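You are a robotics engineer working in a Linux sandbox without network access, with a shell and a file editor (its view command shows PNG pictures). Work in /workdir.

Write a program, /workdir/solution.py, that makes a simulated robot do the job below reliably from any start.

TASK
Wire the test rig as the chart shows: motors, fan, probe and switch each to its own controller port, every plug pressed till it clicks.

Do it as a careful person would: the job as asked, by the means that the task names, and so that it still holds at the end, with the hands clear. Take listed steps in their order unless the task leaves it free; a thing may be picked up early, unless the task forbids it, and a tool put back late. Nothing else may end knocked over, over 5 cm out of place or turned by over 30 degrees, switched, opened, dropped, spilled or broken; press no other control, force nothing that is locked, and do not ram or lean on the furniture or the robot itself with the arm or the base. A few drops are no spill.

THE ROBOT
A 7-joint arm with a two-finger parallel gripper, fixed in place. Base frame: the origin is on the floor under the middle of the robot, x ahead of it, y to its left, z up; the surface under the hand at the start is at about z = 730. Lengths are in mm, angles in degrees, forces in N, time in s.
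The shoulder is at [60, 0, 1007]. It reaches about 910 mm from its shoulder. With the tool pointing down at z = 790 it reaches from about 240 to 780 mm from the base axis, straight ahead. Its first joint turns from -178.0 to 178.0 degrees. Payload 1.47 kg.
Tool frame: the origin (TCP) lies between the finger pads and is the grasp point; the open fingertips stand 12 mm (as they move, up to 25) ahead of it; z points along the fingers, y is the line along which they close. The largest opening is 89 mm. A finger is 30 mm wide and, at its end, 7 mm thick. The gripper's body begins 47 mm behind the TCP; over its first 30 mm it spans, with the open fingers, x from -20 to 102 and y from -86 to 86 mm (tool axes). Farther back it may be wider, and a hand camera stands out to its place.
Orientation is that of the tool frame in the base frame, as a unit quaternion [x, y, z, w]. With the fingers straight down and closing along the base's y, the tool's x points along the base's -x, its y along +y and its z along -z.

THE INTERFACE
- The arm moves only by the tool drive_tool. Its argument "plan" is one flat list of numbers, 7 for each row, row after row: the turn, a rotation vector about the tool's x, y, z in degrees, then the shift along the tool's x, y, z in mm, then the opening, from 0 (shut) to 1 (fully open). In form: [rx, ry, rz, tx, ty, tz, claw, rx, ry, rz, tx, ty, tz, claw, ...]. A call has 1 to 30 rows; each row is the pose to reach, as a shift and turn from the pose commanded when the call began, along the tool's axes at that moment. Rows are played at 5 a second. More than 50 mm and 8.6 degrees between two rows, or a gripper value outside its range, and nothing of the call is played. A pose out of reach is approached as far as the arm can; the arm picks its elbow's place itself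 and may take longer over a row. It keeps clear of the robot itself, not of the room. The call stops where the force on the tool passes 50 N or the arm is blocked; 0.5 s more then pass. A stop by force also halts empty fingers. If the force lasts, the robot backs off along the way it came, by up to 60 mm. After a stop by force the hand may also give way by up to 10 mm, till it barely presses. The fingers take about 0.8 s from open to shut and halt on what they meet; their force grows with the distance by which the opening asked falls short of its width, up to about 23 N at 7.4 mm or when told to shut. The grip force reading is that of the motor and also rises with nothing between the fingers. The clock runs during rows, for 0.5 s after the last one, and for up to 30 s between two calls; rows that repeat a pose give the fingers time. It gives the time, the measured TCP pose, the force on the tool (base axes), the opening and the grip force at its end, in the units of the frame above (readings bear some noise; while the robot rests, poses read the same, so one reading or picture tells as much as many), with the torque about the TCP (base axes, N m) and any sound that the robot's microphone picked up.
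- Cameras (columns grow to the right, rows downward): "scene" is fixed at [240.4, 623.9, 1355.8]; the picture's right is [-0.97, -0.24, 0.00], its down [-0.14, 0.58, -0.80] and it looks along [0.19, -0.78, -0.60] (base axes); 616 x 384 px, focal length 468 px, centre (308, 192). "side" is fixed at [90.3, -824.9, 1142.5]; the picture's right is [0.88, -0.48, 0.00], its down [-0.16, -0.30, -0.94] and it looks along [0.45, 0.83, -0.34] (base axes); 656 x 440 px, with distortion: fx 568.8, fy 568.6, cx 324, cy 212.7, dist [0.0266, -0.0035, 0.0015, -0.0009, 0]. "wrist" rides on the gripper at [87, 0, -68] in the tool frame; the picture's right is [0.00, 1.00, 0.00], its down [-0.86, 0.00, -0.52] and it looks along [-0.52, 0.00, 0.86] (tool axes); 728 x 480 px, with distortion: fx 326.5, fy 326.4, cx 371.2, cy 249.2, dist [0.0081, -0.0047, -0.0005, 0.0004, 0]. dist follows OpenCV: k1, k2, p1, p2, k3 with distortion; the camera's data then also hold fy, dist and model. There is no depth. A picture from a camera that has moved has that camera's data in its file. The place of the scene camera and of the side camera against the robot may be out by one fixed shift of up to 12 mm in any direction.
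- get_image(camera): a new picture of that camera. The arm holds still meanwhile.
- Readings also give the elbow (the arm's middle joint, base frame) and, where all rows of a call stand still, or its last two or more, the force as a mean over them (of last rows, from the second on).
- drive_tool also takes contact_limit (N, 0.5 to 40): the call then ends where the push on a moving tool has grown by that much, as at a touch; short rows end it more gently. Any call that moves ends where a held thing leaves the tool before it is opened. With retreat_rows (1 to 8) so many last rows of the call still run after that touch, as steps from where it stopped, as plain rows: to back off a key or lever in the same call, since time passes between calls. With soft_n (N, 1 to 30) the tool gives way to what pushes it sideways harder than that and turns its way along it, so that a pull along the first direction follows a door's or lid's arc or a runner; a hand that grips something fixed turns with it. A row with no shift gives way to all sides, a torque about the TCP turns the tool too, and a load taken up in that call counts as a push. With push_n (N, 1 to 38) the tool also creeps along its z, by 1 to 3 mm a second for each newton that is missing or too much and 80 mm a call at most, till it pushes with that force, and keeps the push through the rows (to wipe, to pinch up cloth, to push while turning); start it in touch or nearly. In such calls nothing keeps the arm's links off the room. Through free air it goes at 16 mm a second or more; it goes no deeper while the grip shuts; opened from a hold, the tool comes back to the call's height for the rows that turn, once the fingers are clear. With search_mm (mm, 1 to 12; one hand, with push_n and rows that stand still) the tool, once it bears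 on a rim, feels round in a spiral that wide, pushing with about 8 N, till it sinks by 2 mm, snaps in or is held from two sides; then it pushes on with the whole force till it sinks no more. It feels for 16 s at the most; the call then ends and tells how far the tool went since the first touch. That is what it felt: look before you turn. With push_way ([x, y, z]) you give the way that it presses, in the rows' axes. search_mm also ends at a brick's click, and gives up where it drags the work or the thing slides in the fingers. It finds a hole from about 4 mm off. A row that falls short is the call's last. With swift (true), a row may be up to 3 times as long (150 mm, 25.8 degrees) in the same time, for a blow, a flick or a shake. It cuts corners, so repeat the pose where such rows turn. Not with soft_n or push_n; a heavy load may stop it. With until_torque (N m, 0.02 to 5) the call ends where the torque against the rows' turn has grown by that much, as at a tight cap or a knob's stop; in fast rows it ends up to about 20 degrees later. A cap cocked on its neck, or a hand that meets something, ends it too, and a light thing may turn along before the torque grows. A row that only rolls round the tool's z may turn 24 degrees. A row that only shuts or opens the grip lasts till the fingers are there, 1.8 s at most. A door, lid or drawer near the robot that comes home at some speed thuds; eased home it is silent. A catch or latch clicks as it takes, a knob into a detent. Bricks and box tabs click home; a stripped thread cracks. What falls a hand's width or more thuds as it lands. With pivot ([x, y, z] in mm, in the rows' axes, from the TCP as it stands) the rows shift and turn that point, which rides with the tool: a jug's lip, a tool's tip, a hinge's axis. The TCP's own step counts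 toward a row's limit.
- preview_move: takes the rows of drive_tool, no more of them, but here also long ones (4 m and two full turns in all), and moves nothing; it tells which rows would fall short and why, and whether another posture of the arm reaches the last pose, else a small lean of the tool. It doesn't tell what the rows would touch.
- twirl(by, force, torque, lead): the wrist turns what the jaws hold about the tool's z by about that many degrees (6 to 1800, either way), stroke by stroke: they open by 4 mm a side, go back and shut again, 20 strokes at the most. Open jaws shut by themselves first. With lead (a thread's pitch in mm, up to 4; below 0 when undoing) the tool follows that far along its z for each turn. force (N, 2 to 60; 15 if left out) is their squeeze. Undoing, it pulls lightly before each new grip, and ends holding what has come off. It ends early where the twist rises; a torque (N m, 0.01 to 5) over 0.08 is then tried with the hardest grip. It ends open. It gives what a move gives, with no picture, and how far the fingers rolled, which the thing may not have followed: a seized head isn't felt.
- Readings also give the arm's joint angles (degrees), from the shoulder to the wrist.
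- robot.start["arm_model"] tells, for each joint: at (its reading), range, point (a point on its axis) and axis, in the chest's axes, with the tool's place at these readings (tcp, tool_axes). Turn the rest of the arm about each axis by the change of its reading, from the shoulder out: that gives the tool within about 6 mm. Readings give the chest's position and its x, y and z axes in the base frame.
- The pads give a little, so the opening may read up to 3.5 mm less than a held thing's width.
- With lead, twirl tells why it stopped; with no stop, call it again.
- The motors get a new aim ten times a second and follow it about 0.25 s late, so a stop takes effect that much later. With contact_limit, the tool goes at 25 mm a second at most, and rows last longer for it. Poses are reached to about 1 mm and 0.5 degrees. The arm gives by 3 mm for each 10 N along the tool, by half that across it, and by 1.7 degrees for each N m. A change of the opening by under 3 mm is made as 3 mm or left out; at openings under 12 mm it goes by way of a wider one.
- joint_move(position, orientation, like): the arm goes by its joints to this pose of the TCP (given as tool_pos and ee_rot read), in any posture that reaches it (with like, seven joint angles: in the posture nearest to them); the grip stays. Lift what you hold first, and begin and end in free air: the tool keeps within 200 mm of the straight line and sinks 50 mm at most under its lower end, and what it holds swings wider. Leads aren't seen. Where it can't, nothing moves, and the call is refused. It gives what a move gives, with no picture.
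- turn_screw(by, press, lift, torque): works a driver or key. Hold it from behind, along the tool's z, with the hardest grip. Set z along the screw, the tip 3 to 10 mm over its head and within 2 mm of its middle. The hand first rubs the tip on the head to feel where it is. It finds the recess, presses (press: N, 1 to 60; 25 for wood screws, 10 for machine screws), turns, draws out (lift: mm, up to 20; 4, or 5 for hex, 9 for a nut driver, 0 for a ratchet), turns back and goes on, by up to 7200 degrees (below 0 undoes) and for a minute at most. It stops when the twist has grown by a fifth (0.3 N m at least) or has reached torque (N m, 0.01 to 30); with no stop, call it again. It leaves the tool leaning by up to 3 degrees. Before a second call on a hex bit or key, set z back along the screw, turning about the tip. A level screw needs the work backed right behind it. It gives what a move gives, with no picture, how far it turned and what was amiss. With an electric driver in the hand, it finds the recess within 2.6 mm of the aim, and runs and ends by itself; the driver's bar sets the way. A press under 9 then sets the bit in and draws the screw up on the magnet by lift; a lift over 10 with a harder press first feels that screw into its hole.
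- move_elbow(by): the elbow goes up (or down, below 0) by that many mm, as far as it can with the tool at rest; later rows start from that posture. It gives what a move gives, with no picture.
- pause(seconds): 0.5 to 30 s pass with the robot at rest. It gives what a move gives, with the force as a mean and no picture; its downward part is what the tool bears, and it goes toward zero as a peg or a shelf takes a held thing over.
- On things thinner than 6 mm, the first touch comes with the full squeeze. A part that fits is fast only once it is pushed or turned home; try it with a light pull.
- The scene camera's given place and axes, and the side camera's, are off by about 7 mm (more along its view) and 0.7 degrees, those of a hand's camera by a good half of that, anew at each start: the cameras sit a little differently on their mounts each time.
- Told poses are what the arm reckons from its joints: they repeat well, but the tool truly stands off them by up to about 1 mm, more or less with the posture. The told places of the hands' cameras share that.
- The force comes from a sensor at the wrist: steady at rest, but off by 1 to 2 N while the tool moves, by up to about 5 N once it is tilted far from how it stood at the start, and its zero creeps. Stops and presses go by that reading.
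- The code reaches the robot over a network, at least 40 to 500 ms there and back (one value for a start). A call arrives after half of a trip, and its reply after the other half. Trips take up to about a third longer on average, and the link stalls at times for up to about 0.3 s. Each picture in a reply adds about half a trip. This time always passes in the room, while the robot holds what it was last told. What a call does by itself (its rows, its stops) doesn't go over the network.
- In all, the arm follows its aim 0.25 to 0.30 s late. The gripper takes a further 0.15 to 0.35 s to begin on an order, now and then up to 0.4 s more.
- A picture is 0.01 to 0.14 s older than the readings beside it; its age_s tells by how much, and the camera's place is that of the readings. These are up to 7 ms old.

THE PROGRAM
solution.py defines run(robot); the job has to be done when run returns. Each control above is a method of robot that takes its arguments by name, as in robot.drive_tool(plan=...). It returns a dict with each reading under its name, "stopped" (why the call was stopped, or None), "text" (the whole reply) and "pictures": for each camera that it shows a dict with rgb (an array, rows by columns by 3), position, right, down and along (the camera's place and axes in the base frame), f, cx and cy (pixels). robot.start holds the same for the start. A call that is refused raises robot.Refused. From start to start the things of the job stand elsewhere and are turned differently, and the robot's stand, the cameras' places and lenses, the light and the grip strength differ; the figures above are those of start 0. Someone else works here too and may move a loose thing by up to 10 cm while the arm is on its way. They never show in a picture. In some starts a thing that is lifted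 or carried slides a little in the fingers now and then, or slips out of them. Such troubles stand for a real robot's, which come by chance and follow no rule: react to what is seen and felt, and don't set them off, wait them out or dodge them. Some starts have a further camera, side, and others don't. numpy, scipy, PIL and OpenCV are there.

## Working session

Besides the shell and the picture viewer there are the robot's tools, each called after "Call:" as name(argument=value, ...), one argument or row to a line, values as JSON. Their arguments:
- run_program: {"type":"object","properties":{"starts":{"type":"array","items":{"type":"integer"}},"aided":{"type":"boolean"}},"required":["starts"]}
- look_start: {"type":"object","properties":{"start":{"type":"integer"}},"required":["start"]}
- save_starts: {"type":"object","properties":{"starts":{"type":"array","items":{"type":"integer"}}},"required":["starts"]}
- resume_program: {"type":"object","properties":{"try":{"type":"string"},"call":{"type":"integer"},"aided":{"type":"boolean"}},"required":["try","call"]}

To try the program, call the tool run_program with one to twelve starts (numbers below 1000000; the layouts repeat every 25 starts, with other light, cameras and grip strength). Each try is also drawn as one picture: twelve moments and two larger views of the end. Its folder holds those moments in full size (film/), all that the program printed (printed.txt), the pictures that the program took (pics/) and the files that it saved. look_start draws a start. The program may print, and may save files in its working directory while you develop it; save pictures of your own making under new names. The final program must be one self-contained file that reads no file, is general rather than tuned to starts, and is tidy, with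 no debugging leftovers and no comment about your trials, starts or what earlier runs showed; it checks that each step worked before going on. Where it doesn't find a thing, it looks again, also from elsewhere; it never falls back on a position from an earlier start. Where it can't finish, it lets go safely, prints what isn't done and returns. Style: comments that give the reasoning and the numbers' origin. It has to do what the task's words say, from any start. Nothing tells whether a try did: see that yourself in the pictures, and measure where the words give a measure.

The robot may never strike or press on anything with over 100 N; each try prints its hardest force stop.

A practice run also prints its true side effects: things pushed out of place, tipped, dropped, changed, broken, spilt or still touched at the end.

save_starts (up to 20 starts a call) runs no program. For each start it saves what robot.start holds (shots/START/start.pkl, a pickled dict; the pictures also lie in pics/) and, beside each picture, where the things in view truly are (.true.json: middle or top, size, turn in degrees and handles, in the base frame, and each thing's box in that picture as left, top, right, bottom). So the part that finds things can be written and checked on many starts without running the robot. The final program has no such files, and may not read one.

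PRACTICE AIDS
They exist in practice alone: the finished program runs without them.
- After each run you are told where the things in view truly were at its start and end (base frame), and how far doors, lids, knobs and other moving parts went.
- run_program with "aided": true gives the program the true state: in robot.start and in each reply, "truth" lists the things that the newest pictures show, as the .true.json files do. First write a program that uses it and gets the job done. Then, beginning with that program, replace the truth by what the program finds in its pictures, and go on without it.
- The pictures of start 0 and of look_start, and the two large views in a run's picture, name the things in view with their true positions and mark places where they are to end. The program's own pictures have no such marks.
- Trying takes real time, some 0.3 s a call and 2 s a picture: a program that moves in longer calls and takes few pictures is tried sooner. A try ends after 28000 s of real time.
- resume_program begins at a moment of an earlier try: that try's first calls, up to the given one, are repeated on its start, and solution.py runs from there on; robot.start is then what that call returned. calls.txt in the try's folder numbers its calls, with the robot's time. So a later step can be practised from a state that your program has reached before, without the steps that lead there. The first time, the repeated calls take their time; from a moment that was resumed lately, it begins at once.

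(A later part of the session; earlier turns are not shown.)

```bash
cd /workdir && cat src/p1_base.py src/p2_arm.py
```

```text
import re

import cv2
import numpy as np
from scipy.ndimage import gaussian_filter, map_coordinates
from scipy.optimize import least_squares
from scipy.spatial.transform import Rotation

# ---------------------------------------------------------------- geometry

UP = np.array([0.0, 0.0, 1.0])


def vec(*values):
    return np.array(values, float)


def unit(v):
    return v / np.linalg.norm(v)


def heading(degrees):
    """Level unit vector, turned from the base's x."""
    return vec(np.cos(np.radians(degrees)), np.sin(np.radians(degrees)), 0)


def bearing(v):
    return np.degrees(np.arctan2(v[1], v[0]))


def wrap(degrees):
    return (degrees + 180) % 360 - 180


def turn(rotvec):
    """Rotation matrix of a rotation vector in degrees."""
    return cv2.Rodrigues(np.radians(np.array(rotvec, float)))[0]


def turn_of(R):
    return Rotation.from_matrix(R).as_rotvec(degrees=True)


def plug_axes(yaw, dip=0.0, roll=0.0):
    """Axes (nose, side, top) of a plug that heads to yaw with its nose dipped."""
    return turn([0, 0, yaw]) @ turn([0, dip, 0]) @ turn([roll, 0, 0])


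def hand_axes(axes, lean):
    """Tool axes for a grip on a plug's sides. With lean 0 the fingers point at
    its top face, with 90 along its nose; the camera is on the side of the top."""
    c, s = np.cos(np.radians(lean)), np.sin(np.radians(lean))
    return axes @ np.array([[c, 0, s], [0, -1, 0], [s, 0, -c]])


# ------------------------------------------------- the things (measured, mm)

# Rig frame: origin on the bench under the middle of the controller's row of
# ports, x toward the devices, y along the row. Sizes were triangulated from
# hand-camera pictures.
BENCH_Z = 730.0
PLATE_TOP, CONTROLLER_TOP = 12.0, 38.0
NOSE_WIDTH = {"black": 12.0, "red": 7.0, "blue": 9.5, "yellow": 9.5}

# The chart: device -> lead colour, controller port, device socket (mouths).
WIRING = {
    "extruder motor": ("black", (0, 16, 40), (122, 140, 62)),    # port EXTR
    "cooling fan": ("red", (0, -16, 40), (122, 84, 34)),         # port FAN
    "bed motor": ("black", (0, 80, 40), (122, 28, 62)),          # port BED
    "height probe": ("blue", (0, -80, 40), (122, -28, 34)),      # port PROBE
    "gantry motor": ("black", (0, 48, 40), (122, -84, 62)),      # port GANTRY
    "end switch": ("yellow", (0, -48, 40), (122, -140, 34)),     # port STOP
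}

# Plug frame: origin in the middle of the shoulder, x along the nose.
BODY_LENGTH, BODY_WIDTH, BODY_HEIGHT, NOSE_LENGTH = 16.0, 14.0, 10.0, 7.0
LEAD_LENGTH = 400.0


# The hand: tool frame.
FULL_OPENING = 89.0
CAMERA = vec(87, 0, -68)


# ---------------------------------------------------------------- the arm

class Trouble(Exception):
    """A step did not work; the job tries again from a fresh look."""


class Awkward(Trouble):
    """A plug cannot be gripped as it lies."""


class Kinematics:
    """The arm's joints. Postures are chosen here, because a chain of straight
    moves would wind the wrist up against its limits."""

    def __init__(self, start):
        model = start["arm_model"]
        chest, axes = vec(*start["chest position"]), np.array(start["chest axes"], float)
        self.zero = np.array(model["at"], float)
        self.points = model["point"] @ axes + chest
        self.axes = np.array([unit(a) for a in model["axis"] @ axes])
        self.tcp = model["tcp"] @ axes + chest
        self.R = Rotation.from_matrix((model["tool_axes"] @ axes).T).as_matrix()
        self.low, self.high = np.array(model["range"], float).T + [[4], [-4]]
        # Elbow and wrist stay bent one way and short of folding onto themselves.
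        self.low[[3, 5]], self.high[[3, 5]] = (8, 10), (163, 140)

    def forward(self, q):
        """TCP, tool axes, and a point and the direction of each joint's axis."""
        R, shift = np.eye(3), np.zeros(3)
        points, axes = np.zeros((7, 3)), np.zeros((7, 3))
        for i, angle in enumerate(q - self.zero):
            points[i], axes[i] = R @ self.points[i] + shift, R @ self.axes[i]
            R = R @ turn(angle * self.axes[i])
            shift = points[i] - R @ self.points[i]
        return R @ self.tcp + shift, R @ self.R, points, axes

    def off_centre(self, q):
        return (2 * q - self.low - self.high) / (self.high - self.low)

    def inverse(self, p, R, q, rounds=30):
        """Posture near q for a pose, or None. Spare freedom shuns the limits."""
        for k in range(rounds):
            tcp, now, points, axes = self.forward(q)
            error = np.r_[(p - tcp) / 300, cv2.Rodrigues(R @ now.T)[0].ravel()]
            J = np.r_[np.cross(axes, tcp - points).T / 300, axes.T]
            pull = -0.3 * self.off_centre(q) ** 5 * (k < rounds - 6)
            free = np.ones(7)
            for _ in range(2):
                Jf = J * free
                inverse = Jf.T @ np.linalg.inv(Jf @ Jf.T + 1e-4 * np.eye(6))
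                step = inverse @ error + pull * free - inverse @ (Jf @ pull)
                free = free * ~(((q <= self.low) & (step < 0)) | ((q >= self.high) & (step > 0)))
            q = np.clip(q + np.degrees(step * min(1, 0.4 / (abs(step).max() + 1e-9))), self.low, self.high)
        return q if np.linalg.norm(error) < 0.003 else None

    def strain(self, q):
        """Small for a posture with room in every joint and the elbow high and in line."""
        elbow = self.forward(q)[2][3]
        # The robot refuses joint moves that end with the elbow far back on the left.
        back = max(0, -25 - q[1]) / 15 * (q[2] > 10)
        return (self.off_centre(q) ** 6).sum() + (q[2] / 150) ** 2 + max(0, BENCH_Z + 300 - elbow[2]) / 50 + back

    def follow(self, poses, q):
        """The unbroken chain of postures that leads on from q through the poses, or None."""
        chain = [q]
        for pose in poses:
            q = self.inverse(*pose, chain[-1], 20)
            if q is None or abs(q - chain[-1]).max() > 75:
                return None
            chain.append(q)
        return chain[1:]

    def postures(self, poses, now, key=0):
        """The least strained chain of postures through the poses, solved outward
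        from the one numbered key, and its cost; None and infinity if there is none."""
        az = bearing(poses[key][0])
        seeds = [now, vec(az, 0, 0, 120, 0, 60, 0)]
        for s in (1, -1):
            seeds += [vec(az, 20, 0, 120, -s * 90, 70, s * 150),
                      vec(az + s * 50, 50, -s * 50, 120, -s * 30, 60, s * 140),
                      vec(az - s * 40, 50, s * 50, 100, -s * 50, 120, s * 160)]
        best, tried = (None, np.inf), []
        for seed in seeds:
            q = self.inverse(*poses[key], seed, 36)
            if q is None or any(abs(q - other).max() < 12 for other in tried):
                continue
            tried.append(q)
            after = self.follow(poses[key + 1:], q)
            before = None if after is None else self.follow(poses[:key][::-1], q)
            if before is not None:
                chain = before[::-1] + [q] + after
                cost = max(map(self.strain, chain)) + abs(chain[0] - now).max() / 600
                if cost < min(best[1], 4.5):
                    best = (chain, cost)
        return best


class Arm:
    """Moves in base coordinates, and the newest readings."""

    def __init__(self, robot):
        self.robot = robot
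        self.kinematics = Kinematics(robot.start)
        self.sounds = []
        self.note(robot.start)
        self.claw = min(1.0, self.opening / FULL_OPENING)

    def note(self, reply):
        self.p = vec(*reply["tool_pos"])
        self.R = Rotation.from_quat(reply["ee_rot"]).as_matrix()
        self.q = vec(*reply["joint angles"])
        self.force = vec(*reply["contact_force"])
        self.opening = reply["opening"]
        self.stopped = reply.get("stopped")
        self.sounds += re.findall(r"snap|pop", str(reply.get("heard")))
        log("   t%.0f" % reply["time"], self.p, "F", self.force, "op", self.opening, "q", self.q.round().astype(int), reply.get("heard") or "", (self.stopped or "")[:50])  #dev

    def shift(self, by, turned=(0, 0, 0), step=30.0, hold=0, **options):
        """Straight move in rows of at most step mm and 7 degrees. False if stopped."""
        whole = np.r_[self.R.T @ turned, self.R.T @ by]
        rows = max(1, int(np.ceil(max(np.linalg.norm(by) / step, np.linalg.norm(turned) / 7))))
        rows = min(rows, 30 - hold)
        plan = [[*(whole * min(k + 1, rows) / rows), self.claw] for k in range(rows + hold)]
        self.note(self.robot.drive_tool(plan=np.ravel(plan).tolist(), **options))
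        return not self.stopped

    def move(self, p, R=None, **options):
        """Measured from where the tool is, so each move also takes out the last one's error."""
        return self.shift(p - self.p, turn_of((self.R if R is None else R) @ self.R.T), **options)

    def grip(self, opening):
        if opening / FULL_OPENING != self.claw:
            self.claw = opening / FULL_OPENING
            self.shift(np.zeros(3), hold=3)

    def swing(self, q):
        """By the joints to the posture q. If that is refused, the tool follows
        the same way in straight pieces, which ends near that posture too."""
        p, R = self.kinematics.forward(q)[:2]
        try:
            self.note(self.robot.joint_move(position=p.tolist(), like=q.tolist(),
                                            orientation=Rotation.from_matrix(R).as_quat().tolist()))
        except self.robot.Refused:
            log("refused", q)  #dev
            start, pieces = self.q, int(abs(q - self.q).max() / 35) + 1
            for k in range(1, pieces + 1):
                self.move(*self.kinematics.forward(start + (q - start) * k / pieces)[:2], step=20)
                if self.stopped:
                    break
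        if self.stopped:
            raise Trouble("the arm met something on its way")

    def picture(self):
        reply = self.robot.get_image(camera="wrist")
        shot = {**reply["pictures"]["wrist"], "tcp": self.p, "tool": self.R, "opening": self.opening}
        keep(shot, reply)  #dev
        return shot
```

```bash
cd /workdir && cat src/p3_rig.py src/dev.py
```

```text
# ---------------------------------------------------------------- pictures

class View:
    """A picture with its camera, corrected by the calibrated mount error."""

    def __init__(self, picture, mount=np.zeros(6), gain=np.ones(3)):
        self.picture = picture
        self.rgb = picture["rgb"].astype(np.float32) * gain.astype(np.float32)
        # Only white is light in all three channels; the log cancels shadows.
        self.light = np.log(self.rgb.min(2) + 20)
        self.slopes = [gaussian_filter(self.rgb.min(2), 0.8, order=order) for order in ((0, 1), (1, 0))]
        self.f = vec(picture["f"], picture.get("fy", picture["f"]))
        self.centre = vec(picture["cx"], picture["cy"])
        self.dist = np.array(picture.get("dist", np.zeros(5)), float)
        told = np.c_[picture["right"], picture["down"], picture["along"]]
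        self.told = Rotation.from_matrix(told).as_matrix()
        self.set_mount(mount)

    def set_mount(self, mount):
        self.position = self.picture["position"] + self.told @ mount[:3]
        self.R = self.told @ turn(mount[3:])

    def project(self, points):
        q = (points - self.position) @ self.R
        depth = np.maximum(q[..., 2], 1.0)
        # The lens model only holds near the picture, so far points are clipped.
        x, y = np.clip(q[..., 0] / depth, -2, 2), np.clip(q[..., 1] / depth, -2, 2)
        k1, k2, p1, p2, k3 = self.dist
        r2 = x * x + y * y
        k = 1 + r2 * (k1 + r2 * (k2 + r2 * k3))
        xd = x * k + 2 * p1 * x * y + p2 * (r2 + 2 * x * x)
        yd = y * k + p1 * (r2 + 2 * y * y) + 2 * p2 * x * y
        return np.stack([xd, yd], -1) * self.f + self.centre

    def ray(self, pixel):
        K = np.array([[self.f[0], 0, self.centre[0]], [0, self.f[1], self.centre[1]], [0, 0, 1]])
        x, y = cv2.undistortPoints(np.array(pixel, float).reshape(1, 1, 2), K, self.dist).ravel()
        return unit(self.R @ vec(x, y, 1))

    def at_height(self, pixel, z):
        ray = self.ray(pixel)
        return self.position + ray * (z - self.position[2]) / ray[2]

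    def clear(self, uv, margin=6):
        """Pixels inside the picture that the fingers do not hide. Their outline
        was read off pictures; the linkage flares out from row 385 on."""
        u, v = uv[..., 0], uv[..., 1]
        h, w = self.rgb.shape[:2]
        opening = self.picture["opening"]
        aside = abs(u - self.project(self.picture["tcp"])[0])
        fingers = (v > 272) & (aside > 1.15 * opening - 4) & (aside < 62 + 1.3 * (opening + np.maximum(0, v - 385)))
        return (u > margin) & (u < w - margin) & (v > margin) & (v < h - margin) & ~fingers

    def plan(self, image, xs, ys, z):
        """The image as a plan of the level z: rows follow xs, columns ys."""
        # The map is smooth, so every eighth cell is projected and the rest interpolated.
        X, Y = np.meshgrid(*(c[0] + (c[1] - c[0]) * np.arange(-0.5 - 4, len(c) + 12, 8) for c in (xs, ys)), indexing="ij")
        uv = self.project(np.stack([X, Y, np.full(X.shape, z)], -1)).astype(np.float32)
        uv = cv2.resize(uv, None, fx=8, fy=8)[8:8 + len(xs), 8:8 + len(ys)]
        plan = cv2.remap(image, uv[..., 0], uv[..., 1], cv2.INTER_LINEAR, borderMode=cv2.BORDER_REPLICATE)
        return plan, self.clear(uv, 1)

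    def edges(self, points, lighter, face, reach, slide=0):
        """Where edges on a face with that normal lie in the picture, within reach
        pixels: which were found, their pixels and their normals. The whole pattern
        may first slide, so that no single edge locks onto lettering."""
        uv = self.project(points)
        tangent = self.project(points + 0.1 * np.cross(face, lighter)) - uv
        normal = tangent[:, ::-1] * [1, -1] / (np.linalg.norm(tangent, axis=1)[:, None] + 1e-9)
        normal *= np.sign(((self.project(points + 0.1 * lighter) - uv) * normal).sum(1))[:, None]
        index = np.flatnonzero(self.clear(uv, 4 + slide) & ((points - self.position) @ self.R[:, 2] > 30))
        uv, normal = uv[index], normal[index]

        def slope(at):
            return sample(self.slopes[0], at) * normal[:, 0] + sample(self.slopes[1], at) * normal[:, 1]

        shifts = np.mgrid[-slide:slide + 1, -slide:slide + 1].reshape(2, -1).T
        uv = uv + shifts[slope(uv + shifts[:, None]).sum(1).argmax()]
        steps = np.arange(-reach - 0.5, reach + 0.51, 0.25)
        profile = slope(uv + steps[:, None, None] * normal)
        peak, place = profile.max(0), profile.argmax(0)
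        # A parabola through the peak and its neighbours a pixel to either side.
        before, at, after = (slope(uv + (steps[place] + k)[:, None] * normal) for k in (-1, 0, 1))
        offset = steps[place] + np.clip((after - before) / (2 * np.maximum(2 * at - before - after, 1e-6)), -0.5, 0.5)
        good = (place > 0) & (place < len(steps) - 1) & (peak > 5)
        return index[good], (uv + offset[:, None] * normal)[good], normal[good]


def sample(image, uv):
    flat = np.asarray(uv, np.float32).reshape(-1, uv.shape[-2] if uv.ndim > 2 else 1, 2)
    values = cv2.remap(image, flat, None, cv2.INTER_LINEAR, borderMode=cv2.BORDER_REPLICATE) if flat.size else flat[..., 0]
    return values.reshape(uv.shape[:-1] + image.shape[2:])


def robust_fit(errors, x, scale, rounds):
    """Gauss-Newton steps in which errors well over scale count for little. The last
    len(x) errors are the prior's, which always count."""
    for _ in range(rounds):
        error = errors(x)
        J = np.array([errors(x + 0.01 * step) - error for step in np.eye(len(x))]).T / 0.01
        for k in range(4):
            left = error + J @ change if k else error
            weight = 1 / (1 + (left / max(scale, np.median(abs(left)))) ** 2)
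            weight[-len(x):] = 1
            change = -np.linalg.solve(J.T @ (J * weight[:, None]), J.T @ (error * weight))
        x = x + change
    return x


# ---------------------------------------------------------------- the rig

def rig_marks():
    """Level rectangles on the rig: x, y, z, length in x and in y, and +1 where
    they are lighter than their surroundings (labels, rims), -1 for mouths."""
    marks = []
    for colour, port, socket in WIRING.values():
        mouth = NOSE_WIDTH[colour] + 1
        marks += [(-22, port[1], CONTROLLER_TOP + 0.2, 10.3, 29.2, 1),
                  (79, socket[1], PLATE_TOP + 0.1, 20.3, 48.3, 1),
                  (0, port[1], port[2] - 0.2, 16.1, 18.2, 1),
                  (0, port[1], port[2] + 0.2, 7, mouth, -1),
                  (socket[0], socket[1], socket[2] + 0.2, 7, mouth, -1)]
    return np.array(marks)


def rig_edges():
    """Points on the marks' edges, with the direction to the lighter side."""
    points, lighter = [], []
    for x, y, z, lx, ly, sign in rig_marks():
        for out, length, half in ((vec(1, 0, 0), ly, lx / 2), (vec(0, 1, 0), lx, ly / 2)):
            for t in np.linspace(-0.35, 0.35, max(3, int(length / 3))):
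                for side in (-1, 1):
                    points.append(vec(x, y, z) + side * half * out + t * length * out[[1, 0, 2]])
                    lighter.append(-sign * side * out)
    return np.array(points), np.array(lighter)


EDGE_POINTS, EDGE_LIGHTER = rig_edges()


class Rig:
    """The rig's place: x, y, z of its origin and its yaw."""

    def __init__(self, x, y, z, yaw):
        self.origin, self.yaw = vec(x, y, z), yaw
        self.R = turn([0, 0, self.yaw])

    def world(self, points):
        return np.asarray(points, float) @ self.R.T + self.origin

    def local(self, points):
        return (points - self.origin) @ self.R

    def support(self, points):
        """Height of the bench, plate or controller under these points."""
        x, y, _ = np.moveaxis(self.local(points), -1, 0)
        return BENCH_Z + np.select([(abs(x + 7) < 26) & (abs(y) < 100), (abs(x - 65) < 115) & (abs(y) < 172)],
                                   [CONTROLLER_TOP, PLATE_TOP])

    def plan_axes(self):
        """Base x and y of a plan with 1 mm cells that takes in the leads' reach."""
        return self.origin[0] + np.arange(-340, 360.0), self.origin[1] + np.arange(-520, 440.0)


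def find_rig(view):
    """Coarse place of the rig, or None. The purple controller with its white
    marks is matched together with the row of device labels, since the chart
    shows a purple bar too."""
    r, g, b = np.moveaxis(view.rgb + 8, 2, 0)
    purple = np.clip(((b - g) / b - 0.1) * 3, 0, 1) * (r > 0.9 * g)
    xs, ys = np.arange(150, 950, 2.0), np.arange(-550, 550, 2.0)
    top, seen = view.plan(purple.astype(np.float32), xs, ys, BENCH_Z + CONTROLLER_TOP)
    low, _ = view.plan(view.light, xs, ys, BENCH_Z + PLATE_TOP)
    # A trace of texture keeps blank areas from correlating with anything.
    noise = np.random.default_rng(0).normal(0, 0.05, top.shape).astype(np.float32)
    top, low = top * seen + noise, low + noise
    grid = np.stack(np.meshgrid(np.arange(-44, 45, 2.0), np.arange(-180, 181, 2.0), indexing="ij"), -1)
    best = (0.8, None)      # two correlations; a true match sums to over 1.1
    for yaw in np.arange(-20, 20.1, 2):
        q = grid @ turn([0, 0, yaw])[:2, :2]
        box = (abs(q[..., 0] + 7) < 26) & (abs(q[..., 1]) < 101)
        labels = np.zeros_like(box)
        for x, y, z, lx, ly, sign in rig_marks():
            on_plate = z < PLATE_TOP + 1
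            inside = (abs(q[..., 0] - (0 if on_plate else x)) < lx / 2) & (abs(q[..., 1] - y) < ly / 2)
            if on_plate:
                labels |= inside
            elif x <= 0:
                box &= ~inside
        a = cv2.matchTemplate(top, box.astype(np.float32), cv2.TM_CCOEFF_NORMED)
        b = cv2.matchTemplate(low, labels.astype(np.float32), cv2.TM_CCOEFF_NORMED)
        shift = np.round(79 / 2 * heading(yaw)[:2]).astype(int)
        score = a + np.roll(cv2.dilate(b, np.ones((3, 3))), -shift, (0, 1))
        i, j = np.unravel_index(score.argmax(), score.shape)
        if score[i, j] > best[0]:
            best = (score[i, j], Rig(xs[i] + 44, ys[j] + 180, BENCH_Z, yaw))
    return best[1]


def measure_edges(view, rig, slide):
    return view.edges(rig.world(EDGE_POINTS), EDGE_LIGHTER @ rig.R.T, UP, 2.5, slide)


def edge_errors(view, rig, edges):
    index, uv, normal = edges
    return ((view.project(rig.world(EDGE_POINTS[index])) - uv) * normal).sum(1)


def calibrate(views, rig):
    """Fit the rig's place on the bench and the camera's mount error to views from
    different sides. Returns both and the median edge error in pixels."""
    start = np.r_[rig.origin[:2], rig.yaw, np.zeros(6)]
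    # Weak priors: the mount is told to about 4 mm and 0.4 degrees.
    spread = vec(50, 50, 10, 4, 4, 4, 0.5, 0.5, 0.5)
    x = start.copy()
    for slide in (12, 6, 1):
        found = [measure_edges(view, Rig(*x[:2], BENCH_Z, x[2]), slide) for view in views]

        def errors(x):
            for view in views:
                view.set_mount(x[3:])
            return np.concatenate([edge_errors(view, Rig(*x[:2], BENCH_Z, x[2]), edges)
                                   for view, edges in zip(views, found)] + [(x - start) / spread])

        x = least_squares(errors, x, loss="soft_l1", f_scale=0.3, max_nfev=20).x
        error = errors(x)
    return Rig(*x[:2], BENCH_Z, x[2]), x[3:], np.median(abs(error)) if len(error) > 150 * len(views) else np.inf


def rig_offset(view, rig):
    """How far off the rig seems from this posture: the arm's own error there."""
    x = np.zeros(3)
    for slide in (4, 0):
        found = measure_edges(view, Rig(*rig.origin + x, rig.yaw), slide)
        x = least_squares(lambda x: np.r_[edge_errors(view, Rig(*rig.origin + x, rig.yaw), found), x / 1.5],
                          x, loss="cauchy", f_scale=0.4, max_nfev=15).x
    met = (abs(edge_errors(view, Rig(*rig.origin + x, rig.yaw), found)) < 0.6).sum()
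    log("   rig offset", x.round(2).tolist(), met, len(found[0]))  #dev
    return x if met > 50 and np.linalg.norm(x) < 4 else np.zeros(3)


def white_balance(view, rig):
    """Channel gains that make the device labels neutral."""
    points = np.array([(79 + dx, socket[1] + dy, PLATE_TOP) for _, _, socket in WIRING.values()
                       for dx in range(-8, 9, 2) for dy in range(-22, 23, 2)])
    uv = view.project(rig.world(points))
    uv = uv[view.clear(uv)]
    rgb = np.stack([sample(view.rgb[..., c], uv) for c in range(3)], 1)
    white = np.median(rgb[rgb.sum(1) >= np.percentile(rgb.sum(1), 60)], 0)
    return white.mean() / white


import pickle, time
np.set_printoptions(suppress=True, linewidth=220, precision=1)
_SHOTS = [0]
def log(*a):
    print(*a, file=open('log.txt', 'a'))
def keep(shot, reply):
    _SHOTS[0] += 1
    shot['n'] = _SHOTS[0]
    pickle.dump({**shot, 'truth': reply.get('truth')}, open('v%03d.pkl' % _SHOTS[0], 'wb'))
    log('PIC', _SHOTS[0])
```

```bash
cd /workdir && cat src/p4_plug.py src/p5_room.py
```

```text
# ---------------------------------------------------------------- the plugs

# How much a lead's colour darkens red, green and blue against the plug's white.
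DARKENING = {"black": vec(1, 1, 1), "red": vec(0.25, 1, 1), "blue": vec(1, 0.75, 0.3), "yellow": vec(0.05, 0.2, 1)}
BAND_EDGES = ((-9.5, 1), (-13.5, -1))       # along the plug frame's x, and the way to the white

# Spots on and around a plug's upper face: x and y in the plug frame. They keep
# near the middle line, since the band of a rolled plug looks slanted.
SPOTS = {
    "front": [(-6, -2), (-6, 2), (-3, -2.5), (-3, 2.5), (0, 0), (3, 0)],
    "band": [(-11.5, -1.5), (-11.5, 1.5)],
    "back": [(-15, -2), (-15, 2)],
    "left": [(-6, 12), (-2, 12), (4, 11)],
    "right": [(-6, -12), (-2, -12), (4, -11)],
    "ahead": [(12, -2), (12, 2)],
    "cable": [(x, y) for x in (-21, -25, -29) for y in (-2, 0, 2)],
    "flanks": [(x, y) for y in (-7, 7) for x in (-25, -29)],
}
BELOW_TOP = {"cable": 5, "flanks": 5}


def likeness(light):
    """How much the lightness at the SPOTS (first index) looks like a plug, 0 to 1:
    an even white head that stands out all round, a dark band, white, a cable."""
    front, band = light["front"].min(0), light["band"].max(0)
    cable = light["cable"].reshape(3, 3, -1).min(1).max(0)
    terms = [(front - band) / 0.35,
             (light["back"].mean(0) - band + 0.08) / 0.22,
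             (light["flanks"].reshape(2, 2, -1).mean(1).max(0) - cable) / 0.3,
             (front - light["front"].max(0) + 0.5) / 0.25]
    terms += [(front - light[side].mean(0) + 0.08) / 0.28 for side in ("left", "right", "ahead")]
    terms = np.clip(terms, 0.02, 1)
    return np.sqrt(terms[:4].prod(0) * terms[4:].mean(0) * np.sqrt(terms[4:].min(0)))


class Plug:
    """A plug's colour, shoulder point and axes."""

    def __init__(self, colour, p, axes):
        self.colour, self.p, self.axes, self.score = colour, p, axes, 0.0
        self.yaw = bearing(axes[:, 0])
        self.dip = -np.degrees(np.arcsin(axes[2, 0]))
        self.middle = self.point(-BODY_LENGTH / 2, 0, 0)
        # Past the diagonal of its section, shutting fingers roll it onto its narrow side.
        self.on_side = abs(axes[2, 1]) * BODY_WIDTH > abs(axes[2, 2]) * BODY_HEIGHT

    def point(self, *local):
        return self.p + self.axes @ vec(*local)

    def moved(self, shift, turned=(0, 0, 0)):
        """Shifted and turned in the base frame."""
        return Plug(self.colour, self.p + shift, turn(turned) @ self.axes)

    def slid(self, along):
        return self.moved(along * self.axes[:, 0])

    def seen_from(self, p, R):
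        """The same plug in the frame that has this origin and these axes."""
        return Plug(self.colour, (self.p - p) @ R, R.T @ self.axes)

    def carried_by(self, p, R):
        return Plug(self.colour, p + R @ self.p, R @ self.axes)

    def __repr__(self):  #dev
        roll = (np.degrees(np.arctan2(self.axes[2, 1], self.axes[2, 2])) + 90) % 180 - 90  #dev
        return f"<{self.colour} {self.middle} y{self.yaw:.0f} d{self.dip:.0f} r{roll:.0f} s{self.score:.2f}>"  #dev


def spot_pixels(view, tops, axes, part):
    """Pixels of one part's spots for plugs whose upper faces end at tops."""
    spots = np.array([(x, y, -BELOW_TOP.get(part, 0)) for x, y in SPOTS[part]], float)
    return view.project((spots @ axes.T)[:, None] + tops)


def likeness_at(view, tops, axes):
    """Likeness of plugs at these places, and whether the view shows them."""
    pixels = {part: spot_pixels(view, tops, axes, part) for part in SPOTS}
    seen = view.clear(np.concatenate([pixels[part] for part in ("front", "band", "cable")]), 1).all(0)
    return likeness({part: sample(view.light, uv) for part, uv in pixels.items()}), seen


def colour_of(views, plug):
    """From how the band and the cable's thick end darken the white of the head."""
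    darkening = np.zeros(3)
    for view in views:
        toward = unit(view.position - plug.p) @ plug.axes * vec(0, 1, 1)
        near = toward / max(abs(toward[1:]) / vec(BODY_WIDTH, BODY_HEIGHT) * 2)
        points = np.array([near + (x, 0, 0) for x in (-6, -4, -12, -11)] + [(x, 0, 0) for x in (-20, -22, -24)])
        rgb = sample(view.rgb, view.project(plug.p + points @ plug.axes.T))
        darkening += (1 - rgb[2:] / (rgb[:2].mean(0) + 1)).sum(0)
    return max(DARKENING, key=lambda colour: darkening @ unit(DARKENING[colour]))


def spot_plugs(view, xs, ys, z):
    """Likely plugs on a plan of the level z with 1 mm cells: likeness, top, yaw."""
    plans = {}
    for below in (0, 5):
        plan, seen = view.plan(view.light, xs, ys, z - below)
        plans[below] = cv2.GaussianBlur(plan, (0, 0), 0.5).ravel()
    top = plans[0].reshape(seen.shape)
    seen[:32] = seen[-32:] = seen[:, :32] = seen[:, -32:] = False
    # Only white cells, lighter than the bench and with no colour, are worth the test.
    brightest = view.plan(view.rgb, xs, ys, z)[0].max(2)
    light = cv2.erode(top, np.ones((3, 3))) > np.minimum(cv2.blur(top, (61, 61)), np.median(top[seen]) + 0.3) + 0.08
    cells = np.flatnonzero(seen & light & (top > np.median(top[seen])) & (top > np.log(brightest + 20) - 0.3))
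    best, best_yaw = np.zeros(top.size, np.float32), np.zeros(top.size)
    for yaw in range(0, 360, 10):
        light = {}
        for part, spots in SPOTS.items():
            steps = np.round(np.array(spots) @ plug_axes(yaw)[:2, :2].T).astype(int) @ (len(ys), 1)
            light[part] = plans[BELOW_TOP.get(part, 0)][steps[:, None] + cells]
        score = likeness(light)
        better = score > best[cells]
        best[cells[better]], best_yaw[cells[better]] = score[better], yaw
    best = cv2.GaussianBlur(best.reshape(top.shape), (0, 0), 0.7)
    peaks = np.argwhere((best > 0.3) & (best == cv2.dilate(best, np.ones((11, 11)))))
    return [(best[i, j], vec(xs[i], ys[j], z), best_yaw[i * len(ys) + j]) for i, j in peaks]


def plug_edges(plug):
    """Points on the edges of the one or two faces that are turned up, the ways to their
    lighter sides, and their faces' normals. Other faces, in shade, match the wood."""
    body, nose = vec(0, BODY_WIDTH, BODY_HEIGHT) / 2, vec(0, NOSE_WIDTH[plug.colour], 6) / 2
    ahead, rows = vec(1, 0, 0), []
    for face in (vec(0, 0, 1), vec(0, 1, 0), vec(0, 0, -1), vec(0, -1, 0)):
        if plug.axes[2] @ face < 0.3:
            continue
        across = np.cross(face, ahead)
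        marks = [(x, t, body, way * ahead) for x, way in BAND_EDGES for t in np.linspace(-0.7, 0.7, 6)]
        marks += [(-BODY_LENGTH, t, body, ahead) for t in (-0.7, -0.5, 0.5, 0.7)]
        marks += [(NOSE_LENGTH, t, nose, -ahead) for t in np.linspace(-0.6, 0.6, 4)]
        for side in (-1, 1):
            if side * plug.axes[2] @ across < 0.3:
                marks += [(x, side, body, -side * across) for x in np.linspace(-8, -1.5, 6)]
                marks += [(x, side, nose, -side * across) for x in np.linspace(2.5, 5.5, 3)]
        rows += [(x * ahead + (face + t * across) * size, lighter, face) for x, t, size, lighter in marks]
    return np.array(rows).swapaxes(0, 1)


def fit_plug(views, plug, spread):
    """Fit the plug's edges to the views. spread: how far it may be off ahead, aside and up,
    and in roll, dip and yaw. Its score becomes the share of edge points that are met."""
    level, x = plug_axes(plug.yaw), np.zeros(6)

    def posed(x):
        return plug.moved(level @ x[:3], level @ x[3:])

    for reach, slide in ((2, 2.5), (1.5, 0), (1.2, 0)):
        now = posed(x)
        points, lighter, faces = plug_edges(now)
        found, visible = [], 0
        for view in views:
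            toward = view.position - now.p
            facing = faces @ now.axes.T @ unit(toward) > 0.25
            P, across, normals = now.p + points[facing] @ now.axes.T, lighter[facing] @ now.axes.T, faces[facing] @ now.axes.T
            index, uv, normal = view.edges(P, across, normals, reach, int(slide * view.f[0] / np.linalg.norm(toward)))
            found.append((view, points[facing][index], uv, normal))
            visible += view.clear(view.project(P), 4).sum()

        def errors(x):
            at = posed(x)
            return np.concatenate([((view.project(at.p + local @ at.axes.T) - uv) * normal).sum(1)
                                   for view, local, uv, normal in found] + [x / spread])

        x = robust_fit(errors, x, 0.5, 3)
    fitted = posed(x)
    fitted.score = (abs(errors(x)[:-6]) < 0.7).sum() / max(visible, 20)
    return fitted


def fit_rolled(views, middle, yaw, dip, spread):
    """The best fit over all rolls: a twisted cable leaves a plug lying on any edge."""
    best, colour = None, colour_of(views, Plug(None, middle, plug_axes(yaw, dip)).slid(BODY_LENGTH / 2))
    for roll in (0, 90, 30, -30, 60, -60):
        plug = fit_plug(views, Plug(colour, middle, plug_axes(yaw, dip, roll)).slid(BODY_LENGTH / 2), spread)
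        if best is None or plug.score > best.score + 0.03:
            best = plug
        if best.score > 0.9 or (roll == 90 and best.score < 0.45):
            break
    best.colour = colour_of(views, best)
    return best


def place_plug(views, view, top, yaw, rig):
    """The plug that one view shows at top, with its height from the other views; None
    if they do not bear it out. If no other shows it, it lies on what is under it."""
    axes, ray = plug_axes(yaw), top - view.position
    tops = top + np.outer(BENCH_Z + np.arange(8.0, 70) - top[2], ray / ray[2])
    scores, seen = np.array([likeness_at(other, tops, axes) for other in views]).swapaxes(0, 1)
    afloat = abs(tops[:, 2] - BODY_HEIGHT - rig.support(tops))
    merit = gaussian_filter(((scores - 0.3) * seen).sum(0), 1.5) - np.minimum(0.03 * afloat, 0.3)
    k = merit.argmax()
    showing = [other for other, ok in zip(views, seen[:, k] * (scores[:, k] > 0.15)) if ok]
    if merit[k] < 0.2 or not showing:
        return None
    spread = vec(6, 6, 6, 40, 40, 40) if len(showing) > 1 else vec(6, 6, 1, 30, 4, 40)
    middle = tops[k] - axes @ vec(BODY_LENGTH, 0, BODY_HEIGHT) / 2
    plug = fit_rolled(showing, middle, yaw, 0, spread)
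    plug.views = len(showing)  #dev
    return plug if plug.score > 0.7 else None


def find_plugs(views, rig):
    """All loose plugs in the views. Among the devices and their labels too much looks like one."""
    xs, ys = rig.plan_axes()
    spots = [(*spot, view) for view in views for spot in spot_plugs(view, xs[:-110], ys, BENCH_Z + BODY_HEIGHT)]
    spots = [spot for spot in spots for x, y, _ in [rig.local(spot[1])] if x < 66 or abs(y) > 175]
    plugs = []
    for _, top, yaw, view in sorted(spots, key=lambda spot: -spot[0])[:70]:
        ray = unit(top - view.position)
        if all(np.linalg.norm(np.cross(ray, plug.p + 5 * UP - top)) > 9 for plug in plugs):
            plug = place_plug(views, view, top, yaw, rig)
            if plug and all(np.linalg.norm(plug.middle - other.middle) > 9 for other in plugs):
                plugs.append(plug)
    return plugs


def refind_plug(view, plug):
    """The plug in one close view, at the height it is known to have; None if it is gone."""
    xs, ys = (c + np.arange(-65, 65.0) for c in plug.p[:2])
    spots = spot_plugs(view, xs, ys, plug.middle[2] + BODY_HEIGHT / 2)
    for _, top, yaw in sorted(spots, key=lambda spot: np.linalg.norm(spot[1] - plug.p) / spot[0])[:4]:
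        if abs(wrap(yaw - plug.yaw)) < 45 and np.linalg.norm(top - plug.p) < 30:
            middle = top - plug_axes(yaw) @ vec(BODY_LENGTH, 0, BODY_HEIGHT) / 2
            found = fit_rolled([view], middle, yaw, plug.dip, vec(6, 6, 0.3, 30, 3, 40))
            log("  refind", found, (found.middle - plug.middle) @ plug_axes(plug.yaw))  #dev
            if found.colour == plug.colour and found.score > 0.55:
                return found
    return None


def band_place(view, face, nose, side, reach):
    """How far along the nose from face, a point on a held plug's near face, its shoulder
    is; None if no plug shows. In the hand's shade only the band stays distinct."""
    step = 0.1
    along = np.arange(-BODY_LENGTH - reach, reach, step) + 0.5
    points = face + along[:, None, None] * nose + np.linspace(-3.5, 3.5, 8)[:, None] * side
    profile = np.median(sample(view.light, view.project(points)), 1)
    body = along[:int((BODY_LENGTH - 2) / step)] + reach
    pattern = gaussian_filter(1.0 - ((body > BAND_EDGES[1][0]) & (body < BAND_EDGES[0][0])), 0.5 / step)
    windows = np.lib.stride_tricks.sliding_window_view(profile, len(body))
    windows = windows - windows.mean(1, keepdims=True)
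    # Correlation; the added grain keeps a blank stretch from matching.
    match = windows @ unit(pattern - pattern.mean()) / np.sqrt((windows ** 2 + 0.03 ** 2).sum(1))
    log("   band", round(match.argmax() * step - reach, 1), round(match.max(), 2))  #dev
    return match.argmax() * step - reach if match.max() > 0.7 else None


# ---------------------------------------------------------------- the cables

def bench_maps(views, rig):
    """Two plans of the bench: how much each cell looks like black cable, and its
    distance from anything that is not bare, seen wood."""
    black, odd, count = 0, 0, 0
    for view in views:
        plan, seen = view.plan(view.rgb, *rig.plan_axes(), BENCH_Z + 2)
        # Coloured cables are bright in one channel at least; black ones in none.
        ridge = cv2.morphologyEx(np.log(plan.max(2) + 20), cv2.MORPH_BLACKHAT, np.ones((9, 9)))
        light = cv2.GaussianBlur(np.log(plan.min(2) + 20), (0, 0), 1)
        marked = abs(light - cv2.blur(light, (21, 21))) > 0.2
        wood = cv2.blur(plan[..., 0] - 1.15 * plan[..., 2], (5, 5)) > 0
        black, odd, count = black + seen * np.minimum(ridge / 0.5, 1), odd + seen * (marked | ~wood), count + seen
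    bare = (count > 0) & (odd < 0.5 * count)
    return (np.where(count > 0, black / np.maximum(count, 1), 0.6),
            cv2.distanceTransform(bare.astype(np.uint8), cv2.DIST_L2, 3))


def on_plan(plan, rig, points):
    xs, ys = rig.plan_axes()
    return map_coordinates(plan, [points[..., 0] - xs[0], points[..., 1] - ys[0]], order=1)


def other_end(plug, others, black, rig):
    """The plug at the other end of a black lead that lies flat, or None. A beam of
    gently bending tracks follows the cable for the lead's length."""
    step, bends = 4.0, vec(-18, -9, -3, 0, 3, 9, 18)
    at, way, score = plug.point(-22, 0, 0)[None, :2], vec(plug.yaw + 180), vec(0)
    best = (0.62, None)     # least mean blackness along a true track
    for k in range(1, int((LEAD_LENGTH + 15) / step)):
        way = (way[:, None] + bends).ravel()
        at = np.repeat(at, len(bends), 0) + step * np.c_[np.cos(np.radians(way)), np.sin(np.radians(way))]
        score = (score[:, None] - (bends / 35) ** 2).ravel() + on_plan(black, rig, at)
        order = np.argsort(-score)
        cells = np.round(at[order] / 2) @ (1e6, 1e3) + np.round(way[order] % 360 / 12)
        kept = order[np.sort(np.unique(cells, return_index=True)[1])[:500]]
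        at, way, score = at[kept], way[kept], score[kept]
        for other in others if k * step > LEAD_LENGTH - 50 else []:
            arrived = (np.linalg.norm(at - other.point(-24, 0, 0)[:2], axis=1) < 5) & (abs(wrap(way - other.yaw)) < 45)
            if other is not plug and arrived.any() and score[arrived].max() / k > best[0]:
                best = (score[arrived].max() / k, other)
    log("   trace", plug, best)  #dev
    return best[1]


# ---------------------------------------------------------------- room for the hand

def block(xs, ys, zs):
    """Points through a box, at most 12 mm apart."""
    spans = [np.linspace(a, b, int(np.ceil((b - a) / 12)) + 1) for a, b in (xs, ys, zs)]
    return np.stack(np.meshgrid(*spans), -1).reshape(-1, 3)


# The hand without its fingers, measured in the room cameras' pictures.
HAND = np.vstack([
    block((-20, 20), (-65, 65), (-93, -47)),        # linkage and body
    block((-59, -36), (-18, 18), (-135, -93)),      # box under the hand
    block((78, 113), (-14, 14), (-90, -64)),        # camera
    block((-42, 42), (-42, 42), (-260, -136))])     # wrist
FINGER = block((-15, 15), (0, 8), (-47, 25))
GRASP_OPENING = 30.0        # leaves 8 mm beside a plug


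def clearance(rig, p, R, standing=(), lying=(), opening=GRASP_OPENING):
    """Least gap between the hand and the things beside or under it. standing are
    the sockets that hold a plug, lying are loose plugs."""
    finger = FINGER + vec(0, opening / 2, 0)
    x, y, z = rig.local(p + np.vstack([HAND, finger, finger * vec(1, -1, 1)]) @ R.T).T
    # Boxes: x from, x to, y from, y to, top.
    boxes = [(-50, 180, -172, 172, PLATE_TOP), (-33, 19, -118, 118, CONTROLLER_TOP), (104, 180, -162, 162, 32),
             (-400, 400, 345, 900, 45), (-400, 400, -900, -470, 45)]     # other people's things
    boxes += [(104, 165, sy - 21, sy + 21, 54) for _, _, (_, sy, sz) in WIRING.values() if sz > 54]     # motors
    boxes += [(sx - 5, sx + 5, sy - 7, sy + 7, sz + 22) for sx, sy, sz in standing]
    boxes += [(m[0] - 8, m[0] + 8, m[1] - 8, m[1] + 8, m[2] + 5) for m in (rig.local(q.point(-5, 0, 0)) for q in lying)]
    floor = np.zeros(len(x))
    for x0, x1, y0, y1, top in boxes:
        over = (x > x0 - 3) & (x < x1 + 3) & (y > y0 - 3) & (y < y1 + 3)
        floor[over] = np.maximum(floor[over], top)
    # The chart leans back from a foot 200 mm behind the ports; askew, its ends come nearer.
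    chart = 200 - 0.2 * np.minimum(abs(y), 280) + 0.35 * z - x
    return min((z - floor).min(), np.where((abs(y) < 290) & (z < 330), chart, np.inf).min())


def headroom(rig, p, R):
    """Margin for quick moves: 50 mm from anything solid. The leads arch up to 220 mm
    over the rig, but they yield, so that counts less."""
    x, y, z = rig.local(p + np.vstack([HAND[::3], FINGER]) @ R.T).T
    return min((z - 220 * ((x > -50) & (abs(y) < 200))).min() / 3, clearance(rig, p, R) - 50)


def view_pose(target, distance, yaw, lean):
    """Tool pose that shows the target in the middle of the part of the picture which
    the fingers leave free. With lean 19 the camera is right above it."""
    R = hand_axes(plug_axes(yaw), lean)
    return target - R @ (CAMERA + distance * vec(-np.sin(np.radians(19)), 0, np.cos(np.radians(19)))), R


# A plug lies flat but goes in nose down, so one grip has to serve both. The hand
# leans 62 degrees when it picks, which lets the box under it clear the rig's plate,
# and then stands 28 degrees from upright, which keeps the camera off the rig.
LEAN = 62.0
HEEL = vec(-15, 0, 25)      # the finger's corner that is lowest at the pick
HEEL_GAP = 0.6              # between that corner and the bench as the fingers shut
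GRIP_AXES = hand_axes(np.eye(3), LEAN).T        # a held plug's nose, side and top in the tool's frame


def is_port(socket):
    return socket[0] == 0


def heel_range(socket):
    """How far behind a plug's shoulder the heels may be: least, best, most. The fingers'
    other corner is 14 mm further ahead and must stay off the controller, whose rims stand
    2 mm high; the devices' sockets stand free. The body ends 16 mm behind the shoulder."""
    return (12.6, 13.5, 14.6) if is_port(socket) else (9.3, 11.5, 14.0)


class Grip:
    """How a plug sits in the fingers."""

    def __init__(self, behind, on_side):
        self.behind, self.on_side = behind, on_side
        self.width, self.height = (BODY_HEIGHT, BODY_WIDTH) if on_side else (BODY_WIDTH, BODY_HEIGHT)
        self.shoulder = HEEL + GRIP_AXES @ vec(behind, 0, self.height / 2 - HEEL_GAP)

    def measured(self, view, reach):
        """The grip that the view shows, within reach mm of this one; None if no plug shows."""
        p, R = view.picture["tcp"], view.picture["tool"]
        nose, side, top = (R @ GRIP_AXES).T
        shift = band_place(view, p + R @ self.shoulder + top * self.height / 2, nose, side, reach)
        return None if shift is None else Grip(self.behind + shift, self.on_side)

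    def facings(self):
        """Where the camera may be from the socket, in degrees from the rig's x: the mouths
        are long in y, and toward the chart there is no room."""
        return (90, -90) if self.on_side else (180,)

    def seat_pose(self, rig, socket, facing):
        R = plug_axes(rig.yaw + facing, 90) @ GRIP_AXES.T
        return rig.world(socket) - R @ self.shoulder, R


def pick_pose(rig, plug, behind):
    """The fingers' heels just off the ground, so far behind the plug's shoulder."""
    R = hand_axes(plug_axes(plug.yaw), LEAN)
    heel = plug.p - behind * heading(plug.yaw)
    return vec(heel[0], heel[1], rig.support(plug.middle) + HEEL_GAP) - R @ HEEL, R


def top_pose(rig, plug, flip):
    """A grip from straight above. The fingertips stay 4 mm off the ground, so that
    other cables pass under them."""
    tips = max(rig.support(plug.middle) + 3.8, plug.middle[2] - 6)
    return vec(*plug.middle[:2], tips + HEEL[2]), hand_axes(plug_axes(plug.yaw + flip), 0)


def carry_poses(pick, seat, top):
    """From over the pick to over the seat at the height top: nose down, then about. The
    plug draws near before it rises far, since its lead may be fast at the other end."""
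    start, yaw = pick[0] + 45 * UP, bearing(pick[1][:, 2])
    about = wrap(bearing(seat[1][:, 0]) - yaw)
    turns = max(2, int(np.ceil(abs(about) / 50)))
    steps = [(0, 0, 0, 0), (0.12, 0.25, 45, 0), (0.28, 0.5, 90, 0)]
    steps += [(0.28 + 0.72 * k / turns, min(1, 0.5 + k / turns), 90, about * k / turns) for k in range(1, turns + 1)]
    return [(vec(*(start + (seat[0] - start) * along)[:2], start[2] + (top - start[2]) * up),
             hand_axes(plug_axes(yaw + turned, dip), LEAN)) for along, up, dip, turned in steps]
```

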